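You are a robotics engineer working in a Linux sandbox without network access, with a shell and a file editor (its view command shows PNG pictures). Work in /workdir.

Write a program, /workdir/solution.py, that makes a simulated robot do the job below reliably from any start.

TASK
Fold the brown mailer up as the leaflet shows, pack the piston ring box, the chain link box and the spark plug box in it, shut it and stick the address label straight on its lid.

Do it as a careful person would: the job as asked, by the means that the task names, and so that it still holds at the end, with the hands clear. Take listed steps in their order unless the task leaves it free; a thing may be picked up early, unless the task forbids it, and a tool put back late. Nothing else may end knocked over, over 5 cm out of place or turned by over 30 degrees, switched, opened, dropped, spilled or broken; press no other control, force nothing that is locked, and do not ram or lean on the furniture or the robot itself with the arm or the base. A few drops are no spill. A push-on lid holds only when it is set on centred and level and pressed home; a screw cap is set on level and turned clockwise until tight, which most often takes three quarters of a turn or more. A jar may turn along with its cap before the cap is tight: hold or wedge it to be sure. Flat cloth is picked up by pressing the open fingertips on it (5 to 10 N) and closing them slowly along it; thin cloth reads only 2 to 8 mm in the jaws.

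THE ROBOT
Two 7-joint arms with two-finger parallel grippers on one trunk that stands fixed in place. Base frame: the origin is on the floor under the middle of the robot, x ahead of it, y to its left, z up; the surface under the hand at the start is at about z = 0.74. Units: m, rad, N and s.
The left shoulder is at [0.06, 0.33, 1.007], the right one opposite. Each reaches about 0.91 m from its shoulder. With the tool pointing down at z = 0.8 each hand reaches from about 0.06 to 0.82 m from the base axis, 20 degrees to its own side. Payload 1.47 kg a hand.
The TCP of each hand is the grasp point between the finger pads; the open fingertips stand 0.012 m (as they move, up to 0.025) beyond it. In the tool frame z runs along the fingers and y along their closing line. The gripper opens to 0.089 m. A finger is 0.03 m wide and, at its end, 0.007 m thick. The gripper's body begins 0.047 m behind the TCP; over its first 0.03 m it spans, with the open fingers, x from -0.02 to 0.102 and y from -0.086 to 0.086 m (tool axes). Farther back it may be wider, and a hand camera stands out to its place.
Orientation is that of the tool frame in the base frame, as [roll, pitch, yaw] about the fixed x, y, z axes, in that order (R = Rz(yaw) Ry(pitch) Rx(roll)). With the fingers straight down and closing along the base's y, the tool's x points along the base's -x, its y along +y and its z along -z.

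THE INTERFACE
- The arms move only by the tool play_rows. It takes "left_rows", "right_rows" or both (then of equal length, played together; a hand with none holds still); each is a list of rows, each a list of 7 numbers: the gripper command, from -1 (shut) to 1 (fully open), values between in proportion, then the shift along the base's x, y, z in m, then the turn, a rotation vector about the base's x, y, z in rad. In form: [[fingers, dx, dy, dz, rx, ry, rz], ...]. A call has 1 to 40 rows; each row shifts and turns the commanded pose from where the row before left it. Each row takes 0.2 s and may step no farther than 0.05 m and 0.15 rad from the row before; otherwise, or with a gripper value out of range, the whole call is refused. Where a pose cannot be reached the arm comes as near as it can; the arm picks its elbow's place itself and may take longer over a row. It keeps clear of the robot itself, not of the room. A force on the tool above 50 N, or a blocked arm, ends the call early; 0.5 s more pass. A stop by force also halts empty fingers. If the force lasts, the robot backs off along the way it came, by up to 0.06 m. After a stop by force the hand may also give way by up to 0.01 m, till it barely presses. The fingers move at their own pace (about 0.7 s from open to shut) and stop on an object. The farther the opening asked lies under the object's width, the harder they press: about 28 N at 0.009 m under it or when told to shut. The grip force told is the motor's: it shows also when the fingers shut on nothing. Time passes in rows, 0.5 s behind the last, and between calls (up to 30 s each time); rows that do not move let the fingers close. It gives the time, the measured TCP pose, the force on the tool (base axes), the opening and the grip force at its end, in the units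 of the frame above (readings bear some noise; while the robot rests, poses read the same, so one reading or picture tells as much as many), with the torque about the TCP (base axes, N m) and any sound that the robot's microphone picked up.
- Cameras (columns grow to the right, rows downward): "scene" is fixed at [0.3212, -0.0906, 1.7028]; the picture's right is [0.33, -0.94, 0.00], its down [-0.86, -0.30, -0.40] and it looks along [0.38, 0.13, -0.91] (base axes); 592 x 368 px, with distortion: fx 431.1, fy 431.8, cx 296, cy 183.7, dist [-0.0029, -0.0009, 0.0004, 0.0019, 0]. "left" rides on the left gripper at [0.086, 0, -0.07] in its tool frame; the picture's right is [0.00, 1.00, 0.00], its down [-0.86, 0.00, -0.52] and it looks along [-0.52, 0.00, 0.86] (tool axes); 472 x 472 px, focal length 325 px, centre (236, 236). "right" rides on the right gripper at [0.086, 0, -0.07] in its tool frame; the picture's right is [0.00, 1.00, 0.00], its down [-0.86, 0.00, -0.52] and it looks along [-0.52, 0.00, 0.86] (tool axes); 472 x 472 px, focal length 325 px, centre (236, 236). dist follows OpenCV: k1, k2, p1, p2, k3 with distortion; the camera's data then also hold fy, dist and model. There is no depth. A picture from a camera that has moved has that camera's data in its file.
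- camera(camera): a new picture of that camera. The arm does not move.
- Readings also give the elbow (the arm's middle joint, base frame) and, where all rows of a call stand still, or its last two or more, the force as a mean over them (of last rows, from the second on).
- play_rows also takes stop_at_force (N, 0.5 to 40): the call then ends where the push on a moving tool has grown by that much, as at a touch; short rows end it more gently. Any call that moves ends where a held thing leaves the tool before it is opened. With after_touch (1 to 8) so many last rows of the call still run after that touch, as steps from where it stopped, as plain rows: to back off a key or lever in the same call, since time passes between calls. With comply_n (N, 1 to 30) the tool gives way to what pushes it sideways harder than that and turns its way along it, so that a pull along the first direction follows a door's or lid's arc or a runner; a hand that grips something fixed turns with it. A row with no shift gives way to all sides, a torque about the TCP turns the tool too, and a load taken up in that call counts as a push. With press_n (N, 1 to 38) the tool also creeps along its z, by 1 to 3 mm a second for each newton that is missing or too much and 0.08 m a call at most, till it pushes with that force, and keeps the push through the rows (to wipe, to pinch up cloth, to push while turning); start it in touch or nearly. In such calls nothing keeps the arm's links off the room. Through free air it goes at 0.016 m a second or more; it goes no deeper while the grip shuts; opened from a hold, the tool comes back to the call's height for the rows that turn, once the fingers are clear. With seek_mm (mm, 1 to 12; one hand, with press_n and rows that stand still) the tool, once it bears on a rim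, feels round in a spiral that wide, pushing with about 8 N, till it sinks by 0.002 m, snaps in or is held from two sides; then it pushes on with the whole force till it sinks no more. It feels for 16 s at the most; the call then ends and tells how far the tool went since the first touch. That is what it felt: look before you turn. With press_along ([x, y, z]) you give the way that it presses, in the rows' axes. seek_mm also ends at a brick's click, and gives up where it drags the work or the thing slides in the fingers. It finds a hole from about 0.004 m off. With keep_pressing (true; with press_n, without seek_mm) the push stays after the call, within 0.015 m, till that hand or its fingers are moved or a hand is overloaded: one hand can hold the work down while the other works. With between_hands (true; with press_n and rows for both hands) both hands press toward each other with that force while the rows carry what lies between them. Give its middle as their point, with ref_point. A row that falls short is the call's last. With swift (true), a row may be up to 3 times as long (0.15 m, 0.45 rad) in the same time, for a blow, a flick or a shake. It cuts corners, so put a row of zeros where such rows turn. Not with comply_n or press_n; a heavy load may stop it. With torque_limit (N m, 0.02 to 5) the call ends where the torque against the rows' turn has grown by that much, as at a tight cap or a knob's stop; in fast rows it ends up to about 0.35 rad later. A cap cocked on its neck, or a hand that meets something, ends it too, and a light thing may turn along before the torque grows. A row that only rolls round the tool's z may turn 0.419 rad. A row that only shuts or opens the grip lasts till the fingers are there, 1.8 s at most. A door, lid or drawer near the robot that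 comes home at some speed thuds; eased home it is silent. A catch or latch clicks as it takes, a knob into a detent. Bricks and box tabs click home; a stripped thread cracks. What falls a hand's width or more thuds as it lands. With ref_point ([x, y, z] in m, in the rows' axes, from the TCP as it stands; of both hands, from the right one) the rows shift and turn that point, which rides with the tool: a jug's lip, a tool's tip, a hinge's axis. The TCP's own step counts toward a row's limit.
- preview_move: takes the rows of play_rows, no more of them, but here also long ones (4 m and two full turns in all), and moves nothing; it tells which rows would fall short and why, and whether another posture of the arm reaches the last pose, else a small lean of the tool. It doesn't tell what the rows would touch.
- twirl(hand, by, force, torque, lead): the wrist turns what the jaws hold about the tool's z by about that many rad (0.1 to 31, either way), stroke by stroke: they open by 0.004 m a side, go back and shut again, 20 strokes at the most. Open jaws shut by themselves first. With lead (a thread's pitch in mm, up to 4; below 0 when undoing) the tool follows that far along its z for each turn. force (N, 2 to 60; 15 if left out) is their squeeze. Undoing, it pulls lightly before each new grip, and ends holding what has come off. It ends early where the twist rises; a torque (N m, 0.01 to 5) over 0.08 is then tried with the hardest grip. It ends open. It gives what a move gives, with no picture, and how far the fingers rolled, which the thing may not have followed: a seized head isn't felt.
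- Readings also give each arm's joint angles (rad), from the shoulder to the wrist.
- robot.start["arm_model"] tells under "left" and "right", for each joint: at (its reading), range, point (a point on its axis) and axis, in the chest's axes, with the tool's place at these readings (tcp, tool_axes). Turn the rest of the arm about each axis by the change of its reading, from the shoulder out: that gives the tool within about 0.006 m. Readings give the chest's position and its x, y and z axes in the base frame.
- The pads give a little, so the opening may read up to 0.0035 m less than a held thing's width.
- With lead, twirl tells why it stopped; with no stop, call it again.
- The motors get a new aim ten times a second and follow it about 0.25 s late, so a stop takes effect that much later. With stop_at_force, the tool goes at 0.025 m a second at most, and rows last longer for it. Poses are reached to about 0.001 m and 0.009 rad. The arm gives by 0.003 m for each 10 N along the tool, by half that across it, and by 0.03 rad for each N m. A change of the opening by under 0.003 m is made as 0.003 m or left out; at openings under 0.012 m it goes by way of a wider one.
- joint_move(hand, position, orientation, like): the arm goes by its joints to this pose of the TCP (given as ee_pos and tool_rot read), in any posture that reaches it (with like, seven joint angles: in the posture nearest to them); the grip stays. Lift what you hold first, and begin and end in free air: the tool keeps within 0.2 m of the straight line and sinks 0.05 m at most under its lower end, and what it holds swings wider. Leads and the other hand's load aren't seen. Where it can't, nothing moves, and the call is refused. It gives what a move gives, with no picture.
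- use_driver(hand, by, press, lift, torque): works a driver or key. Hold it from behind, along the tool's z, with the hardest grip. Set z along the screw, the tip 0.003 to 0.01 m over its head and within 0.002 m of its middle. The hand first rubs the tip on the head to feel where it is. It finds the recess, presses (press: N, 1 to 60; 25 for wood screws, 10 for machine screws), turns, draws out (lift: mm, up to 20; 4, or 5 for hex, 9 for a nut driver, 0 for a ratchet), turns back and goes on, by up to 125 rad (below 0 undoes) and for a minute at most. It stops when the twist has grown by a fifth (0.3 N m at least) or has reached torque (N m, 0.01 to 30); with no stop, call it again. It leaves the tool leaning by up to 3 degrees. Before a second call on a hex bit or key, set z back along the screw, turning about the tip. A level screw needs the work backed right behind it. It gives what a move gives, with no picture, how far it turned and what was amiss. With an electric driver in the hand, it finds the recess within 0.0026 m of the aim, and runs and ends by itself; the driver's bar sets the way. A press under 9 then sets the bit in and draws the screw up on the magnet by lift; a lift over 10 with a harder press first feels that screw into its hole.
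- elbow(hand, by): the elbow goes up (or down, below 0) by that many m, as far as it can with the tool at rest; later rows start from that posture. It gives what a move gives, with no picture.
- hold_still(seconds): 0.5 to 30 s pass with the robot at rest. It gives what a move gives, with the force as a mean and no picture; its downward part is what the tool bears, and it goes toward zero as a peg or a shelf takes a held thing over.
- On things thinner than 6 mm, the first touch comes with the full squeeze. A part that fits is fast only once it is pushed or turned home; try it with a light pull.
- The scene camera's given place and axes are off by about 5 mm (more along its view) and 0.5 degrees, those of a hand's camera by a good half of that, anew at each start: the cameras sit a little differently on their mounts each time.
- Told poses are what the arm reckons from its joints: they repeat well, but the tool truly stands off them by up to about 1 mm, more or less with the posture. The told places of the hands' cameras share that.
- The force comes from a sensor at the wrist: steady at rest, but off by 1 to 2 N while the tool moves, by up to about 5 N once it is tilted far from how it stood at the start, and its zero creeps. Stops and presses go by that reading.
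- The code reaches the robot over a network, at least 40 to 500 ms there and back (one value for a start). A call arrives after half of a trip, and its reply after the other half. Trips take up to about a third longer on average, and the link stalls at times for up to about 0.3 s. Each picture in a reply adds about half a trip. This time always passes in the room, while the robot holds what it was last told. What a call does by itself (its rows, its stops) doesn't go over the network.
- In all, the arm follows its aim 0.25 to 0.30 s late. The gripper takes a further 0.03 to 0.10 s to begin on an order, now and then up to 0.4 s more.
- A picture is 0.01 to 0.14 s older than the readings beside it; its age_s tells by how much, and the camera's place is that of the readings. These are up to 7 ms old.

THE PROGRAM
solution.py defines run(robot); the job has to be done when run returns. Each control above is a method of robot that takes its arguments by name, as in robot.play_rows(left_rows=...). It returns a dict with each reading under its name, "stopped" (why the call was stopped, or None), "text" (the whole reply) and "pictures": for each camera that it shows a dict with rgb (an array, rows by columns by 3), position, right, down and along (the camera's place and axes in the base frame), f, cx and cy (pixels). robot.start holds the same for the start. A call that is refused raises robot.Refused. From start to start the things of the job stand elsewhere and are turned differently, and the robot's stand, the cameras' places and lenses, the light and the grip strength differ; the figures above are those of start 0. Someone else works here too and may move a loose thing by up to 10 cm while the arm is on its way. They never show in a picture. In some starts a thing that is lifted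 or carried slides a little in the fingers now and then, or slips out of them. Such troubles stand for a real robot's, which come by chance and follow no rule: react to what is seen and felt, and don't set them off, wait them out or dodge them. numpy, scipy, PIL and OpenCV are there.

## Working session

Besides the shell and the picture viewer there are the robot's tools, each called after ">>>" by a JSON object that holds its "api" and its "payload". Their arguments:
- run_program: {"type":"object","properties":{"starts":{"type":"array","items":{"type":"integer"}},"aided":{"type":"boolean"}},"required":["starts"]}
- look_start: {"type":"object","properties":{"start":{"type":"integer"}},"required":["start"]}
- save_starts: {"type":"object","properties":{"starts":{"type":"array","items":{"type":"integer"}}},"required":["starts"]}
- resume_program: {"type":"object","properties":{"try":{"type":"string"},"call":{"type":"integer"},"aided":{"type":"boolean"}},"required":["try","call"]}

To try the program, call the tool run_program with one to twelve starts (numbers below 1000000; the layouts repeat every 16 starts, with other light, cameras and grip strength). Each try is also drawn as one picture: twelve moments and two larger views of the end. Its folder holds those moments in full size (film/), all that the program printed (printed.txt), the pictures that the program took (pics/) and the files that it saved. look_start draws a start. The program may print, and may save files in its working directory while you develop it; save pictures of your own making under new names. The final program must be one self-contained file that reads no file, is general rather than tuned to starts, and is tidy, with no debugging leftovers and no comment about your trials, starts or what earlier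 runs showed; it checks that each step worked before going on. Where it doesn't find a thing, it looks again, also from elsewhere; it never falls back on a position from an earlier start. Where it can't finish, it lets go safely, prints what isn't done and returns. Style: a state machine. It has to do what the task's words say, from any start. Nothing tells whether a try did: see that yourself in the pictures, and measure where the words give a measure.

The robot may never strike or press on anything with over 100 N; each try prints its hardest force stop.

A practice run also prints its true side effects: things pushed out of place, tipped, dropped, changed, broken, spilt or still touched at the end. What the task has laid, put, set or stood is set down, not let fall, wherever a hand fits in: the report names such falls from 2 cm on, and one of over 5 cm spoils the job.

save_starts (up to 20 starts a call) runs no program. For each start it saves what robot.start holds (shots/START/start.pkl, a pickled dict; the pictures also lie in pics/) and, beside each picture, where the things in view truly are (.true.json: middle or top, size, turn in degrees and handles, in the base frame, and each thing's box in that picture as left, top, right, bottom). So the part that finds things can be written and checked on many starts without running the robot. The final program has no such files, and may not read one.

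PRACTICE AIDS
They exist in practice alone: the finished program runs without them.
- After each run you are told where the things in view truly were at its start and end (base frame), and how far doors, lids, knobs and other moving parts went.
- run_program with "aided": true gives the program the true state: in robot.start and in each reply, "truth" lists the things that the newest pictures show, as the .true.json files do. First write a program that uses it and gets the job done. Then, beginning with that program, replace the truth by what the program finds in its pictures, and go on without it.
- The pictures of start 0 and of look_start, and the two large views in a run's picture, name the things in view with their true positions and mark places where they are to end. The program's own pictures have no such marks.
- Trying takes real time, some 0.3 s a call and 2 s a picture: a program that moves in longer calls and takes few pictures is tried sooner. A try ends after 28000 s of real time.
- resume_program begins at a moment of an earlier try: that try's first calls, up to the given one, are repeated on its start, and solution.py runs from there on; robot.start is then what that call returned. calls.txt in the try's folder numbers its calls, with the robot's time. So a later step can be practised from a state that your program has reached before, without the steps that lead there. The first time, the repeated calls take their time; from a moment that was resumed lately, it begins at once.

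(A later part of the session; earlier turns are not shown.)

```bash
cd /workdir; cat src/f_job.py
```

```text
# The job

HOME = [175, 10, 250, 0, 0, 0]
ASIDE = [600, 290, 340, 0, 0, 0]
PACKING = {'piston ring box': ((22, 20), 56), 'chain link box': ((-34.5, 22), 32), 'spark plug box': ((0, -25), 78)}
FRONT_GRIP = [30, -54, 46, 40, 0, 0]
LABEL_GRIP = (33, -16.5)
LABEL_ON_LID = (20, 0)
LID_TOP = 64.5
CARRY = 95
SHUT = 78
LEADING_GAP = 46


def lid_axes(angle):
    """Axes of the lid at this angle: across it, from its crease to the flap, and inward."""
    return np.array([[1, 0, 0], [0, -sin(angle), cos(angle)], [0, -cos(angle), -sin(angle)]]).T


def on_lid(angle, across, along, inward):
    return np.array([0, 54, 64.7]) + lid_axes(angle) @ [across, along, inward]


def flap_grip(lid, flap, drawn=19):
    """The pose of the right hand that holds the tuck flap from its end."""
    axes = lid_axes(lid + flap)
    return pose_of(on_lid(lid, 28, 104.4, 0) + drawn * axes[:, 1], axes[:, [0, 2, 1]] * [1, 1, -1], 0)


def one_finger_at(point, finger, gap, lean):
    """The pose with open jaws along y whose near (-1) or far (1) fingertip is at this point."""
    tip = (point - finger * gap / 2 * np.array([0, cos(lean), -sin(lean)])
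           - drawn_back(gap) * np.array([0, sin(lean), cos(lean)]))
    return np.r_[tip, 0, lean, 0]


def leading(lid, flap, lean, off=0):
    """The pose in which the right hand's near fingertip lies on the tuck flap."""
    corner = 4.8 * np.clip((90 - lid - flap - lean) / 10 + 0.5, 0, 1)
    point = on_lid(lid, 15, 104.4, 0) + lid_axes(lid + flap) @ [0, 39, -CARD / 2 - off]
    return one_finger_at(point + [0, corner, 0], -1, LEADING_GAP, lean)


def pressing(lid, gap=WIDE_OPEN, lean=0):
    """The pose in which the right hand's far fingertip lies on the lid."""
    return one_finger_at(on_lid(lid, 15, 68, -CARD / 2), 1, gap, lean)


def held_label(pose, slip):
    """The label in the right hand's jaws; slip is its shift and turn about the fingertips, and how it sags."""
    corners = to_world(slip[:3], block((*LABEL_SIZE, 0))[0] - [*LABEL_GRIP, 0])
    return [pose[:3] + corners @ (tool_axes(pose)[:, [0, 2, 1]] * [1, 1, -1] @ turned(*slip[3:], 0)).T]


def wing_push(angle, lean, off=0):
    """The pose in which a corner of the right fingertip holds the right wing of the upright lid at this angle."""
    behind = lid_axes(0) @ [sin(angle), 0, -cos(angle)]
    axes = tool_axes([0, 0, 0, 35, lean, 0])
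    corner = np.clip(behind @ axes[:, :2] / 0.2, -1, 1) * [15, 4.8]
    return np.r_[on_lid(0, 79.5 + 38 * cos(angle), 56, 38 * sin(angle)) + behind * (CARD / 2 + off)
                 + axes[:, :2] @ corner, 35, lean, 0]


class Job:
    """The state machine: each state is a method that does one step, checks it and names the next state."""

    def __init__(self, robot):
        self.robot, self.arms = robot, Arms(robot)
        self.cameras = {name: Camera() for name in ('scene', 'left', 'right')}
        self.place = self.goal = self.label = self.ground = None
        self.folds, self.loose, self.fixed, self.boxes, self.clicks_before = {}, set(), set(), {}, {}
        self.done, self.side, self.holder, self.carried = set(), RIGHT, None, None

    # Looking

    def view(self, hand=None):
        name = NAME.get(hand, 'scene')
        table = self.arms.table.get(hand, np.mean(list(self.arms.table.values())))
        return View(self.robot.camera(camera=name)['pictures'][name], self.cameras[name], table)

    def step_aside(self):
        arms, frame = self.arms, self.arms.frame
        arms.work_at((0, 0, 0))
        arms.play({hand: [lifted(arms.pose[hand], 280),
                          *mirrored(hand, ASIDE)] for hand in SIDES}, step=45)
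        arms.work_at(frame)

    def find(self, what, kind, shape, turns, cell, level=0.0):
        """Looks over the whole table for a thing: from above, and failing that with each hand from several spots."""
        self.step_aside()
        place, score = search(self.view(), kind, shape, np.array([0, 560.0]), 500, turns, cell, level)
        for hand in SIDES:
            for spot in ((330, 450), (250, 680), (0, 560)):
                if score < 0.65:
                    self.arms.work_at((0, 0, 0))
                    self.arms.go(hand, *mirrored(hand, [*spot, 300, 0, 0, 0]), still=1)
                    place, score = search(self.view(hand), kind, shape, self.arms.pose[hand][:2], 300, turns, cell, level)
                    self.step_aside()
        require(score >= 0.65, f'the {what} is nowhere to be seen')
        return place

    def find_box(self, name):
        colour, size = BOXES[name]
        self.boxes[name] = self.find(name, colour, block(size), np.arange(-90, 90, 10), 3, size[2] / 2)

    def find_label(self):
        self.label = self.find('address label', 'white', block((*LABEL_SIZE, 0), FEEDER_HEIGHT),
                               np.arange(-90, 90, 10), 3, FEEDER_HEIGHT)

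    def see(self, hand, kind, shape, near, reach, beyond, level):
        """The exact place of a small thing under a hand's camera, or None."""
        view = self.view(hand)
        if kind != 'white' and 'table' in beyond:
            view.unbleach(kind)
        place, score = search(view, kind, shape, near, reach, near[2] + np.arange(-90, 90, 6), 2, level)
        if score < 0.6:
            return None
        place, unsure, met = fit([view], lambda values: placed(shape, values), place, [10, 10, 10], kind, beyond,
                                 (6, 4, 3))
        return place if met > 0.35 and unsure[:2].max() < 1.5 else None

    def home(self, *hands):
        """Lifts the hands to their spots high up beside the mailer, from where their cameras see it whole."""
        arms = self.arms
        arms.work_at((*self.place[:2], np.clip(self.place[2], -20, 20)))
        goals = {hand: mirrored(hand, HOME)[0] for hand in hands or SIDES}
        arms.play({hand: [lifted(arms.pose[hand], 150),
                          np.r_[goal[:5], arms.pose[hand][5]], goal] for hand, goal in goals.items()}, step=45, still=1)
        for hand in goals:
            arms.straighten(hand)
        arms.work_at(self.place)

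    def expect(self, folds):
        """Notes the angles that a step is about to leave; the next look seeks these creases over their whole range."""
        self.folds.update(folds)
        self.loose |= set(folds)

    def settle(self, folds):
        """Notes creases that are locked from now on."""
        self.folds.update(folds)
        self.fixed |= set(folds)
        self.loose -= set(folds)

    def look(self, *hands):
        """Finds the mailer's place and angles anew, and tells by how much it has moved."""
        hands, free = hands or SIDES, [name for name in self.folds if name not in self.fixed]
        for attempt in range(2):
            views = []
            for shift in (-80, 160, -80) if self.loose or attempt else (0,):
                if shift:
                    self.arms.play({hand: [self.arms.pose[hand] + [0, shift, 0, 0, 0, 0]] for hand in hands}, step=45, still=1)
                if len(views) < 2 * len(hands):
                    views += [self.view(hand) for hand in hands]
            if attempt:
                views.append(self.view())
            folds = scan_folds(views, self.place, self.folds, self.loose)
            shape = mailer_shape(folds)
            found, _ = search(views[0], 'card', shape, self.place, 140, self.place[2] + np.arange(-33, 34, 3), 4)
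            place = max((fit_mailer(views, guess, folds, [])[0] for guess in (self.place, found)),
                        key=lambda place: agreement(views, placed(shape, place)))
            moved = max(norm(place[:2] - self.place[:2]), 2 * abs(place[2] - self.place[2]))
            if moved > 5:
                folds = scan_folds(views, place, self.folds, free if len(views) > 1 else self.loose)
            place, folds, sure = fit_mailer(views, place, folds, free)
            if sure:
                self.place = (place + self.place) / 2 if len(views) == 1 and moved < 3 else place
                self.folds, self.loose = folds, set()
                self.arms.work_at(self.place)
                return moved
        raise Trouble('the mailer is not seen as it should be')

    def review(self):
        """Takes both hands off the mailer and looks at it."""
        if self.holder:
            self.arms.ease_off([self.holder], 110)
            self.holder = None
        self.home()
        self.look()

    def astray(self):
        if 'folded' in self.done:
            return (abs(self.place - self.goal) > [60, 45, 15]).any() or self.place[1] < self.ground.edge + 60
        return (abs(self.place - self.goal) > [22, 20, 6]).any()

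    def undisturbed(self):
        """Whether the hands' cameras, from where they are, show card and table where they should be."""
        solids, views = placed(mailer_shape(self.folds), self.place), [self.view(hand) for hand in SIDES]
        return all(np.where(silhouette([view.project(solid) for solid in solids], view.kinds.shape),
                            view.mask('table'), view.mask('card')).mean() < 0.06 for view in views)

    def hold_down(self, hand, spot, force, sideways=(0, 0)):
        """One hand pins the mailer's floor down; the other one looks where it lies, before and after."""
        over, = mirrored(hand, [*spot[:2], 130, *spot[2:]])
        self.arms.go(hand, np.r_[self.arms.pose[hand][:5], over[5]], over, step=45, gap=0, still=1)
        require(self.look(-hand) < 6, 'the mailer was moved')
        self.holder = hand
        self.arms.press({hand: np.delete(over, 2)}, force, sideways)
        require(self.look(-hand) < 6, 'the mailer was moved')

    # Getting ready

    def survey(self):
        arms, flat = self.arms, mailer_shape({})
        self.place = self.find('mailer', 'card', flat, np.arange(-180, 180, 5), 6)
        arms.work_at((0, 0, 0))
        views, middle = [], to_world(self.place, (0, 50))
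        for hand in SIDES:
            spots = mirrored(hand, *[[hand * self.place[0], self.place[1], z, 0, 0, 0] for z in (200, 30)])
            arms.go(hand, spots[0], arms.pulled_in(hand, spots[1]), step=45, gap=0)
            require(arms.by(hand, 0, 0, -50, step=2.5, stop_at_force=4), 'the table is not felt')
            arms.note_table(hand, CARD)
            arms.by(hand, 0, 0, 240, step=45)
            for bearing, lean, out in ((0, 0, 70), (90, 25, 10), (270, 0, 70)):
                pose, = mirrored(hand, [0, 0, 270, -lean * cos(bearing), -lean * sin(bearing), bearing])
                pose[:2] = middle + out * np.array([cos(pose[5]), sin(pose[5])])
                arms.go(hand, pose, step=45, still=1)
                views.append(self.view(hand))
            self.step_aside()
        views.append(self.view())
        places = np.array([search(view, 'card', flat, self.place, 60, self.place[2] + np.arange(-8, 9, 2), 4)[0]
                           for view in views])
        require(norm(places[-1] - self.place) < 12, 'the mailer was moved while it was being measured')
        self.place, met = calibrate(views, np.median(places, 0))
        require(met > 0.7, 'the pictures of the mailer do not agree')
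        for name in BOXES:
            self.find_box(name)
        self.find_label()
        things = [solid for name, place in self.boxes.items() for solid in placed(block(BOXES[name][1]), place)]
        self.ground = Ground(views, things + placed(flat, self.place), self.label)
        self.goal = working_place(self.ground)
        return 'clear_table'

    def swept(self):
        """A map of the distance from all that the flat mailer passes over, and that the fingertips work in."""
        if 'folded' in self.done:
            return self.ground.distances(placed([prism(rectangle(-190, 190, -300, 190), 0, 1)], self.place))
        stops = [self.place, *slide_route(self.ground, self.place, self.goal)]
        places = np.vstack([np.linspace(start, end, 12) for start, end in zip(stops, stops[1:])])
        work = [prism(rectangle(-255, 255, -25, 25), 0, 1), prism(rectangle(-190, 190, -115, 190), 0, 1),
                prism(rectangle(-120, 0, 0, 250), 0, 1)]
        return self.ground.distances([solid for place in places for solid in placed(mailer_shape({}), place)]
                                     + placed(work, self.goal))

    def clear_table(self):
        swept = self.swept()
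        in_the_way = [name for name, place in self.boxes.items()
                      if self.ground.room(placed(block(BOXES[name][1]), place)[0], swept).min() < 12]
        if not in_the_way:
            return 'square_up'
        self.pick(in_the_way[0], 0)
        self.park()
        return 'clear_table'

    def square_up(self):
        """Drags the mailer to its working place with a fingertip of each hand."""
        arms = self.arms
        for stroke in range(10):
            self.review()
            if (abs(self.place - self.goal) < [10, 8, 2.5]).all():
                return self.next_step()
            way = slide_route(self.ground, self.place, self.goal)[0] - self.place
            way /= np.ceil(max(abs(way[2]) / 45, norm(way[:2]) / 200))
            spots = drag_spots(self.ground, self.folds, self.place, self.place + way)
            bearings = {hand: 90 - 90 * hand - way[2] / 2 for hand in SIDES}
            arms.work_at((0, 0, 0))
            tips = {hand: to_world(self.place, spot) for hand, spot in spots.items()}
            arms.play({hand: [[*tips[hand], 130, 0, 0, bearings[hand]]] for hand in SIDES}, gap=0)
            arms.press({hand: [*tips[hand], 0, 0, bearings[hand]] for hand in SIDES}, 14)
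            require(self.undisturbed(), 'the mailer was moved')
            places = np.linspace(self.place, self.place + way, 7)[1:]
            arms.play({hand: [arms.pose[hand] + np.r_[to_world(place, spots[hand]) - tips[hand], 0, 0, 0,
                                                      place[2] - self.place[2]] for place in places]
                       for hand in SIDES}, step=5)
            arms.ease_off(SIDES, 30)
            self.place = self.place + 0.9 * way
        raise Trouble('the mailer does not come to lie square')

    # Carrying boxes

    def grips(self, name, place, detour):
        """Ways for the left hand to hold a box at this place, as (cost, pose, width), in the world frame.

        detour is the cost of a grip from which the box cannot go straight into the mailer.
        """
        size, others, tall, ways = BOXES[name][1], self.others(name), self.tall(), []
        heading = self.arms.heading(LEFT, place)
        for quarter, lean in product(range(4), (0, 8, -8, 16, -16, 24, -24)):
            width, bearing = size[1 - quarter % 2], heading + wrap(place[2] + 90 * quarter - heading)
            pose = np.r_[place[:2], 40, lean * cos(bearing), lean * sin(bearing), bearing]
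            if self.arms.spare_reach(LEFT, pose) < 0:
                continue
            pose[2] = 3.5 + 12 * sin(abs(lean))
            pose[:3] += drawn_back(width) * tool_axes(pose)[:, 2]
            spread = min(width + 20, WIDE_OPEN) / 2
            fingers = to_world((*place[:2], bearing), list(product((-15, 0, 15), (-spread - 10, -spread, spread, spread + 10))))
            body = to_world((*place[:2], bearing), np.add([(0, -80), (0, 80), (-50, 0), (70, 0), (105, 0)], (90 * sin(lean), 0)))
            cost = (5 * shortfall(np.minimum(self.ground.room(fingers), self.ground.room(fingers, others)), 6)
                    + 0.5 * shortfall(self.ground.room(body), 20) + shortfall(self.ground.room(body, tall), 15)
                    + 3 * max(abs(bearing - heading) - 160, 0) + abs(lean) + 0.1 * width
                    + detour * (lean != 0 or width != PACKING[name][1]))
            ways.append((cost, pose, width))
        return sorted(ways, key=lambda way: way[0])

    def tall(self):
        """A map of the distance from the mailer once it stands up."""
        standing = [prism(rectangle(-93, 93, -56, 56), 0, 1), prism(rectangle(-135, 135, 56, 150), 0, 1)]
        return self.ground.distances(placed(standing, self.place if self.folds else (0, 2000, 0)))

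    def others(self, name):
        """A map of the distance from the other boxes."""
        return self.ground.distances([solid for other, place in self.boxes.items() if other != name
                                      for solid in placed(block(BOXES[other][1]), place)])

    def pick(self, name, detour):
        """Takes a box with the left hand, and notes how the hand stands to it."""
        arms, (colour, size) = self.arms, BOXES[name]
        for attempt in range(5):
            arms.work_at((0, 0, 0))
            ways = self.grips(name, self.boxes[name], detour)
            require(ways, f'the {name} is out of reach')
            _, pose, width = ways[0]
            over = np.r_[pose[:2], CARRY + 30 * attempt, pose[3:]]
            high = 250 if norm(arms.pose[LEFT][:2] - over[:2]) > 60 else over[2]
            arms.go(LEFT, at_height(arms.pose[LEFT], high), at_height(over, high), over, step=45, still=1,
                    gap=min(width + 20, WIDE_OPEN))
            place = self.see(LEFT, colour, block(size), self.boxes[name], 130, ['table', 'card'], size[2] / 2)
            if place is None:
                self.find_box(name)
                continue
            place[2] = self.boxes[name][2] + wrap(place[2] - self.boxes[name][2], 90 if size[0] == size[1] else 180)
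            moved, self.boxes[name] = norm(place[:2] - self.boxes[name][:2]), place
            _, pose, width = min(self.grips(name, place, detour) or [(0, pose, width)],
                                 key=lambda way: way[0] + abs(way[1][5] - over[5]))
            if moved > 25:
                continue
            arms.go(LEFT, at_height(pose, CARRY), at_height(pose, 40), gap=min(width + 20, WIDE_OPEN), still=1)
            blocked = arms.go(LEFT, pose, step=5, stop_at_force=8)
            if not blocked and abs(arms.grip(LEFT, width - 9) - width) < 4:
                arms.go(LEFT, at_height(pose, 40), step=12, still=1)
                if abs(arms.opening(LEFT) - width) < 4:
                    self.carried = name, width, moved_pose(pose, np.zeros(3), place)
                    return
            arms.grip(LEFT, min(width + 20, WIDE_OPEN))
            arms.go(LEFT, over, step=20)
        raise Trouble(f'the {name} cannot be picked up')

    def still_carried(self):
        if self.carried and abs(self.arms.opening(LEFT) - self.carried[1]) > 4:
            self.carried = None
        return self.carried is not None

    def set_down(self, pose):
        """Lowers the carried box to the pose, by touch, and lets go."""
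        arms = self.arms
        require(self.still_carried(), 'a box has slipped out of the jaws')
        arms.go(LEFT, pose + np.r_[4 * UP, 0, 0, 0], step=5, stop_at_force=5) or arms.by(LEFT, 0, 0, -6, step=1.5, stop_at_force=3)
        require(arms.pose[LEFT][2] < pose[2] + 24, 'the box has met something on its way down')
        arms.grip(LEFT, self.carried[1] + 5.5)
        self.carried = None
        arms.by(LEFT, 0, 0, 28, step=10)

    def park(self):
        """Sets the carried box down on a spot that is out of the way and from where it can be packed."""
        arms, ground, (name, _, grip) = self.arms, self.ground, self.carried
        arms.work_at((0, 0, 0))
        places = np.vstack([grid(np.arange(-450, -100, 10), np.arange(ground.edge + 50, 780, 10), bearing - grip[5])
                            .reshape(-1, 3) for bearing in (-45, 0, 45, 90, 135, 180)])
        spots = at_places(places, block(BOXES[name][1])[0])
        cost = (5 * shortfall(ground.room(spots, self.swept()), 20) + 2 * shortfall(ground.room(spots), 35)
                + 3 * shortfall(ground.room(spots, self.others(name)), 38)
                + 0.05 * norm(places[:, :2] - self.boxes[name][:2])
                + 3 * np.maximum(norm(places[:, :2] - SHOULDER[LEFT]) - 690, 0)
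                + 0.02 * abs(places[:, 2] + grip[5] - arms.pose[LEFT][5]))
        place = places[min(np.argsort(cost)[:60], key=lambda index: cost[index] + min(
            [way[0] for way in self.grips(name, places[index], 400)] + [500]))]
        pose, height = moved_pose(grip, place), max(arms.pose[LEFT][2], 45)
        arms.go(LEFT, *[arms.pulled_in(LEFT, at_height(stop, height)) for stop in (arms.pose[LEFT], pose)],
                step=25, still=1)
        self.boxes[name] = place
        self.set_down(pose)
        arms.go(LEFT, at_height(pose, CARRY))
```

```bash
cd /workdir; cat src/g_fold.py src/h_pack.py
```

```text
    # Folding

    def front_wall(self):
        arms = self.arms

        def at(y, z):
            return [40, y - 15, z, 0, 0, 270]

        self.hold_down(LEFT, (-20, 36, 25, 10, 0), 32, (0, 5))
        rest = max(self.folds.get('front', 0), 0)
        self.expect({'front': 87, ('front ear', LEFT): -15, ('front ear', RIGHT): -15})
        arms.go(RIGHT, [175, -100, 200, 0, 0, 270], at(-124, 90), step=45)
        if rest < 18:
            reached = arms.pry(RIGHT, (40, -116), (0, 1), 270, 62, 13, (rest, rest + 10, rest + 22, 44, 60))
            arms.go(RIGHT, at(-124, arms.pose[RIGHT][2]), step=15)
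            require(reached >= 44, 'the front wall has slipped off the fingertip')
        arms.go(RIGHT, at(-124, 1), step=12)
        arms.go(RIGHT, at(-106, 1), at(-101, 12), at(-91, 24), at(-58, 30), at(-25, 38), at(-18, 30), at(-15, 21),
                step=7)
        arms.wait(10)
        arms.go(RIGHT, at(-30, 38), at(-75, 40), at(-75, 90), [120, -75, 120, 0, 0, 270], step=20)
        self.review()
        require(self.folds['front'] > 78, 'the front wall does not stand')
        self.done.add('front_wall')
        return self.next_step()

    def back_wall(self):
        """Lifts the lid by a wing till the finger can get at the tuck flap's end, and swings the wall up by that."""
        arms = self.arms

        def left(*poses):
            return [arms.leaned_in(LEFT, pose) for pose in mirrored(LEFT, *poses)]

        def behind_flap(angle, depth, lean):
            return [35, 69 + 223 * cos(angle) + 1.5 * sin(angle), 1.5 + 223 * sin(angle) - depth, lean, 0, 90]

        def behind_wall(radius, angle, lean=35):
            return [30, 54 + radius * cos(angle) + 1.5 * sin(angle) + 4.8 * cos(lean),
                    1.5 + radius * sin(angle) - 1.5 * cos(angle) - 4.8 * sin(lean), 0, lean, 0]

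        def raised():
            """The angle and the distance at which the tuck flap's end stands from the wall's crease."""
            angles = np.cumsum([self.folds.get(name, 0) for name in ('back', 'lid', 'tuck')])
            y, z = np.array([cos(angles), sin(angles)]) @ [63.2, 104.4, 56.1]
            return max(np.degrees(np.arctan2(z, y)), 0), np.hypot(y, z)

        self.hold_down(RIGHT, (0, -20, 0, -18, 270), 24)
        for attempt in range(4):
            if raised()[0] > 7:
                break
            require(attempt < 3, 'the lid does not stay up')
            rest = raised()[0]
            self.expect({'back': 10, 'lid': 0})
            arms.go(LEFT, *left([150, 150, 150, 0, 0, 70], [103, 232, 70, 0, 0, 70]), step=45)
            arms.pry(LEFT, (-93, 210), (0.345, -0.939), 110, 157, 5.7, (rest, 20, 38, 56), (0, -1), -22)
            arms.by(LEFT, -60, 10, 10, step=10)
            self.home(LEFT)
            self.look(LEFT)
        angle, radius = raised()
        self.expect({'back': 88, 'lid': -30, 'tuck': 0, ('back ear', LEFT): -30, ('back ear', RIGHT): -30})
        arms.go(LEFT, *left([150, 200, 230, 10, 0, 90], np.add(behind_flap(angle, -40, 15), [0, 15, 0, 0, 0, 0])), step=45)
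        if angle < 36:
            reached = arms.pry(LEFT, (-35, 54 + radius), (0, -1), 90, radius, 4, np.linspace(angle, 42, 5), tilt=-13)
            require(reached == 42, 'the tuck flap has slipped off the finger')
        else:
            arms.go(LEFT, *left(np.add(behind_flap(angle, 40, 10), [0, 15, 0, 0, 0, 0])), step=15)
        sweep = [behind_flap(*stop) for stop in ((55, 50, 5), (70, 60, 0), (88, 62, 0)) if stop[0] > angle]
        arms.go(LEFT, *left(*sweep, [30, 50, 130, 0, 15, 70], [30, 52, 85, 0, 30, 30], behind_wall(52, 97)), step=14)
        for angles in ((107, 117, 127, 137, 143, 146), (149,), (152,)):
            arms.track(LEFT, *left(*[behind_wall(52, angle) for angle in angles]))
            arms.wait(4)
        arms.go(LEFT, *left(*[behind_wall(*stop) for stop in ((52, 135), (52, 110), (50, 90, 40), (50, 70, 45))]), step=6)
        arms.go(LEFT, *left([150, 130, 90, 20, 40, 0], [200, 100, 130, 10, 10, 0]), step=15)
        self.review()
        require(self.folds['back'] > 75, 'the back wall does not stand')
        self.done.add('back_wall')
        return self.next_step()

    def hold_for_side(self):
        if self.holder is None:
            self.hold_down(-self.side, (35, -3, 8, 0, 0), 28)

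    def right_walls(self):
        """Draws the front and the back wall upright by the tops of their ears, which else prop the side wall open."""
        for way in (-1, 1):
            over, *stroke = mirrored(self.side, *[[88, way * y, z, 15, 0, 180]
                                                  for y, z in ((47, 82), (47, 60), (28, 59), (26, 80))])
            self.arms.go(self.side, over, step=25)
            self.arms.go(self.side, *stroke, step=4)

    def ears(self):
        arms, side = self.arms, self.side

        def go(*poses, **options):
            arms.go(side, *mirrored(side, *poses), **options)

        self.hold_for_side()
        self.expect({('front ear', side): 90, ('back ear', side): 90})
        go([230, 10, 200, 0, 0, 180], [210, 96, 100, 40, 0, 180], step=40)
        go([175, 100, 50, 45, 0, 180], [127, 100, 16, 46, 3, 180], step=20)
        go([134, 78, 16, 45, 6, 180], [138, 58, 16, 43, 8, 180], [134, 38, 15, 35, 8, 200], [124, 22, 14, 27, 4, 225],
           [102, 20, 13, 22, 0, 250], step=8)
        go([84, 20, 12, 20, -4, 262], [66, 20, 12, 15, -8, 262], [61, 23, 12, 15, -8, 262], step=6)
        arms.wait(8)
        go([68, 14, 12, 15, -8, 262], [84, 6, 12, 18, -4, 262], [110, 0, 14, 18, 0, 262], [135, -10, 18, 15, 0, 262],
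           step=10)
        go([170, -30, 25, 12, 0, 262], [170, -98, 25, 12, 0, 262], [126, -98, 13, 12, 0, 262], step=20)
        go([126, -60, 13, 12, 0, 262], [124, -35, 13, 14, 0, 262], [118, -22, 13, 16, 0, 262], [100, -20, 13, 18, 0, 262],
           step=8)
        go([84, -20, 12, 16, 4, 262], [66, -20, 12, 14, 8, 262], [61, -23, 12, 12, 8, 262], step=6)
        arms.wait(8)
        go([68, -16, 12, 12, 6, 262], [84, -14, 12, 14, 2, 262], [110, -14, 14, 15, 0, 262], [135, -10, 20, 15, 0, 262],
           step=10)
        go([150, -10, 90, 15, 0, 262], [130, -10, 100, 15, 0, 180], step=25)
        self.right_walls()
        self.home(side)
        self.look(side)
        require(min(self.folds[name, side] for name in ('front ear', 'back ear')) > 65, 'an ear stands out')
        self.done.add(('ears', side))
        return self.next_step()

    def side_wall(self):
        """Creases the inner wall, then lifts the outer one."""
        arms, side = self.arms, self.side

        def push(*spots, step):
            arms.go(side, *mirrored(side, *[[x + 15, 0, z, lean, 0, 180] for x, z, lean in spots]), step=step)

        self.hold_for_side()
        rest, standing = (max(self.folds.get((name, side), 0), 0) for name in ('inner', 'outer'))
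        self.expect({('outer', side): 55, ('rim', side): 5, ('inner', side): 85})
        arms.go(side, *mirrored(side, [220, 0, 200, 0, 0, 180], [245, 0, 90, 0, 0, 180]), step=45)
        if rest < 15:
            reached = arms.pry(side, (side * 221, 0), (-side, 0), 90 + 90 * side, 63, 7, (rest, 20, 38, 55))
            push((229, arms.pose[side][2], 0), step=15)
            require(reached >= 38, 'the inner wall has slipped off the fingertip')
        if rest < 60:
            push((229, 1, 0), step=15)
            push((211, 1, 0), (206, 12, 0), (196, 24, 0), (175, 35, 0), (150, 40, 5), (125, 40, 10), (108, 36, 12),
                 (100, 24, 10), (100, 14, 6), step=8)
            arms.wait(6)
            push((108, 36, 12), (150, 42, 10), (195, 42, 0), step=15)
        if standing < 10:
            arms.pry(side, (side * 161, 0), (-side, 0), 90 + 90 * side, 70, 7, (0, 15, 30, 46))
            push((172, arms.pose[side][2], 0), step=10)
        arms.pry(side, (side * 161, 0), (-side, 0), 90 + 90 * side, 70, 6, (np.clip(standing, 16, 32), 36, 54))
        push((120, 40, 5), (105, 42, 10), (91, 40, 15), step=8)
        arms.wait(4)
        push((125, 45, 10), (170, 45, 0), (170, 110, 0), step=15)
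        self.home(side)
        self.look(side)
        require(self.folds['outer', side] > 30, 'the side wall does not stand')
        self.done.add(('side_wall', side))
        return self.next_step()

    def lock_side(self):
        """Rolls the inner wall over the ears between the open jaws, and presses its tabs into the slots."""
        arms, side = self.arms, self.side

        def go(*poses, **options):
            arms.go(side, *mirrored(side, *poses), **options)

        def inner_finger_at(x, z, gap, lean):
            return [x + gap / 2 * cos(lean) - drawn_back(gap) * sin(lean), 0,
                    z - gap / 2 * sin(lean) - drawn_back(gap) * cos(lean), lean, 0, 270]

        def clicked():
            return arms.heard.count('click') >= self.clicks_before[side] + 2

        self.clicks_before.setdefault(side, arms.heard.count('click'))
        roll = [(135, 112, 62, 25), (110, 92, 62, 25), (76, 78, 60, 25), (58, 70, 48, 25), (56, 58, 42, 18),
                (59, 44, 36, 10), (62, 30, 32, 2), (63, 20, 30, 0)]
        self.hold_for_side()
        self.expect({('outer', side): 90, ('rim', side): 88, ('inner', side): 92})
        go([200, 0, 200, 0, 0, 270], step=45)
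        go(inner_finger_at(*roll[0]), gaps=[62], still=1)
        idle = arms.force(side)
        go(*[inner_finger_at(*spot) for spot in roll[1:]], gaps=[spot[2] for spot in roll[1:]], step=7)
        go([86, 0, 20, 0, 0, 270], gaps=[13], step=2)
        go([87.5, 0, 20, 0, 0, 270], gap=0, still=5)
        require(5 < arms.opening(side) < 14, 'the side wall is not between the jaws')
        go([87.5, 0, 20, 0, 0, 270], gap=13, still=1)
        go([88, 7, 24, 0, -15, 270], [88, 12, 23, 0, -28, 270], step=6, swing=5.5)
        for outward in (8, 11, 9):
            go([90, 12, 23, 0, -28, 270], gap=12.5, still=3)
            for force in (2, 8, 14, 20, 24, 28):
                last = clicked()
                miss = arms.force(side) - idle - [-side * outward, 0, force]
                arms.by(side, *np.clip(arms.give(side, arms.pose[side]) @ miss, -6, 6), step=3, still=2)
                if last:
                    break
            arms.go(side, np.r_[arms.measured(side)[:3], arms.pose[side][3:]], step=4)
            if clicked():
                break
            go([88, 12, 23, 0, -28, 270], gap=0, step=4, still=4)
        arms.grip(side, 15)
        go([89, 12, 24, 0, -28, 270], step=5)
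        go([88, 12, 30, 0, -28, 270], gap=24, step=5, still=2)
        go([88, 0, 90, 0, -10, 270], step=20)
        require(clicked(), 'the tabs have not clicked into the slots')
        self.done.add(('lock_side', side))
        self.settle({('outer', side): 90, ('rim', side): 88, ('inner', side): 92, ('front ear', side): 90,
                     ('back ear', side): 90})
        if ('lock_side', -side) in self.done:
            self.done.add('folded')
            self.settle({'front': 89, 'back': 89})
            self.goal[1] = max(self.goal[1], self.ground.edge + 78)
        self.review()
        return self.next_step()

    # Packing

    def next_box(self):
        return next(name for name in PACKING if name not in self.done)

    def is_inside(self, name):
        """Whether the hands' cameras, from their home spots, see the box in the mailer."""
        colour, size = BOXES[name]
        floor = to_world(self.place, grid(np.arange(-78, 79, 2), np.arange(-48, 49, 2), size[2]).reshape(-1, 3))
        return max(self.view(hand).share(floor, colour) for hand in SIDES) * 4 * len(floor) > 0.3 * size[0] * size[1]

    def tick_off(self, name):
        """Takes the left hand out of the mailer and makes sure that the box has stayed behind."""
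        x, y = self.arms.pose[LEFT][:2]
        self.arms.go(LEFT, [x, y, CARRY, 0, 0, -90], [-200, -10, 130, 0, 0, -90], step=25)
        self.review()
        require(self.is_inside(name), f'the {name} is not in the mailer')
        self.done.add(name)
        self.boxes.pop(name)

    def pack(self):
        """Carries the next box in over the left wall; one that lies awkwardly is first put where it can be taken."""
        arms, name = self.arms, self.next_box()
        spot, width = PACKING[name]

        def at(x, clearance):
            return np.array([x, spot[1], grip[2] + clearance, 0, 0, -90])

        self.pick(name, 80 if ('parked', name) in self.done else 30)
        _, held, grip = self.carried
        if held != width or norm(grip[3:5]) > 1:
            self.done.add(('parked', name))
            self.park()
            return 'pack'
        arms.work_at(self.place)
        start = arms.pose[LEFT]
        arms.go(LEFT, at_height(start, CARRY), step=20)
        require(self.still_carried(), 'a box has slipped out of the jaws')
        arms.go(LEFT, np.r_[min(start[0], -250), start[1], CARRY, start[3:]], at(-250, 79))
        self.home(RIGHT)
        self.look(RIGHT)
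        require(not self.astray(), 'the mailer was moved')
        require(self.still_carried(), 'a box has slipped out of the jaws')
        arms.go(LEFT, at(-250, 79), at(width / 2 - 66, 79), step=20, still=1)
        arms.go(LEFT, at(width / 2 - 66, 42), at(spot[0], 36), step=12, still=1)
        self.set_down(at(spot[0], CARD))
        self.tick_off(name)
        return self.next_step()

    def look_inside(self, name):
        """The place of a box that lies flat in the mailer, with its turn from how it is to lie; or None."""
        (colour, size), width = BOXES[name], PACKING[name][1]
        self.arms.go(LEFT, [0, 10, 125, 0, 0, -90], gap=WIDE_OPEN, still=1)
        place = self.see(LEFT, colour, block(size, CARD), self.place, 70, ['card'], CARD + size[2] / 2)
        if place is None:
            return None
        turn = wrap(place[2] - self.place[2] - 90 * (size[0] != width), 90 if size[0] == size[1] else 180)
        return np.r_[to_local(self.place, place[:2]), turn]

    def reseat(self):
        """Takes up a box that has slipped into the mailer and sets it on its spot, if the open hand fits round it."""
        arms, name = self.arms, self.next_box()
        spot, width = PACKING[name]
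        for _ in range(3):
            place = self.look_inside(name)
            if place is None or abs(place[2]) > 30 or abs(place[0]) + width / 2 > 59:
                print(f'The {name} stays where it has fallen in the mailer.')
                break
            pose = np.r_[place[0], np.clip(place[1], -33, 22), CARD + 8 - drawn_back(width), 0, 0, place[2] - 90]
            arms.go(LEFT, at_height(pose, CARRY), gap=width + 8, still=2)
            if not arms.go(LEFT, pose, step=5, stop_at_force=5) and abs(arms.grip(LEFT, width - 9) - width) < 4:
                grip = moved_pose(pose - np.r_[CARD * UP, 0, 0, 0], np.zeros(3), place)
                self.carried, goal = (name, width, grip), moved_pose(at_height(grip, pose[2]), (*spot, 0))
                arms.go(LEFT, at_height(pose, pose[2] + 25), at_height(goal, pose[2] + 25), step=10, still=1)
                self.set_down(goal)
                break
            arms.go(LEFT, at_height(pose, CARRY), gap=width + 8, step=10)
        self.tick_off(name)
        return self.next_step()
```

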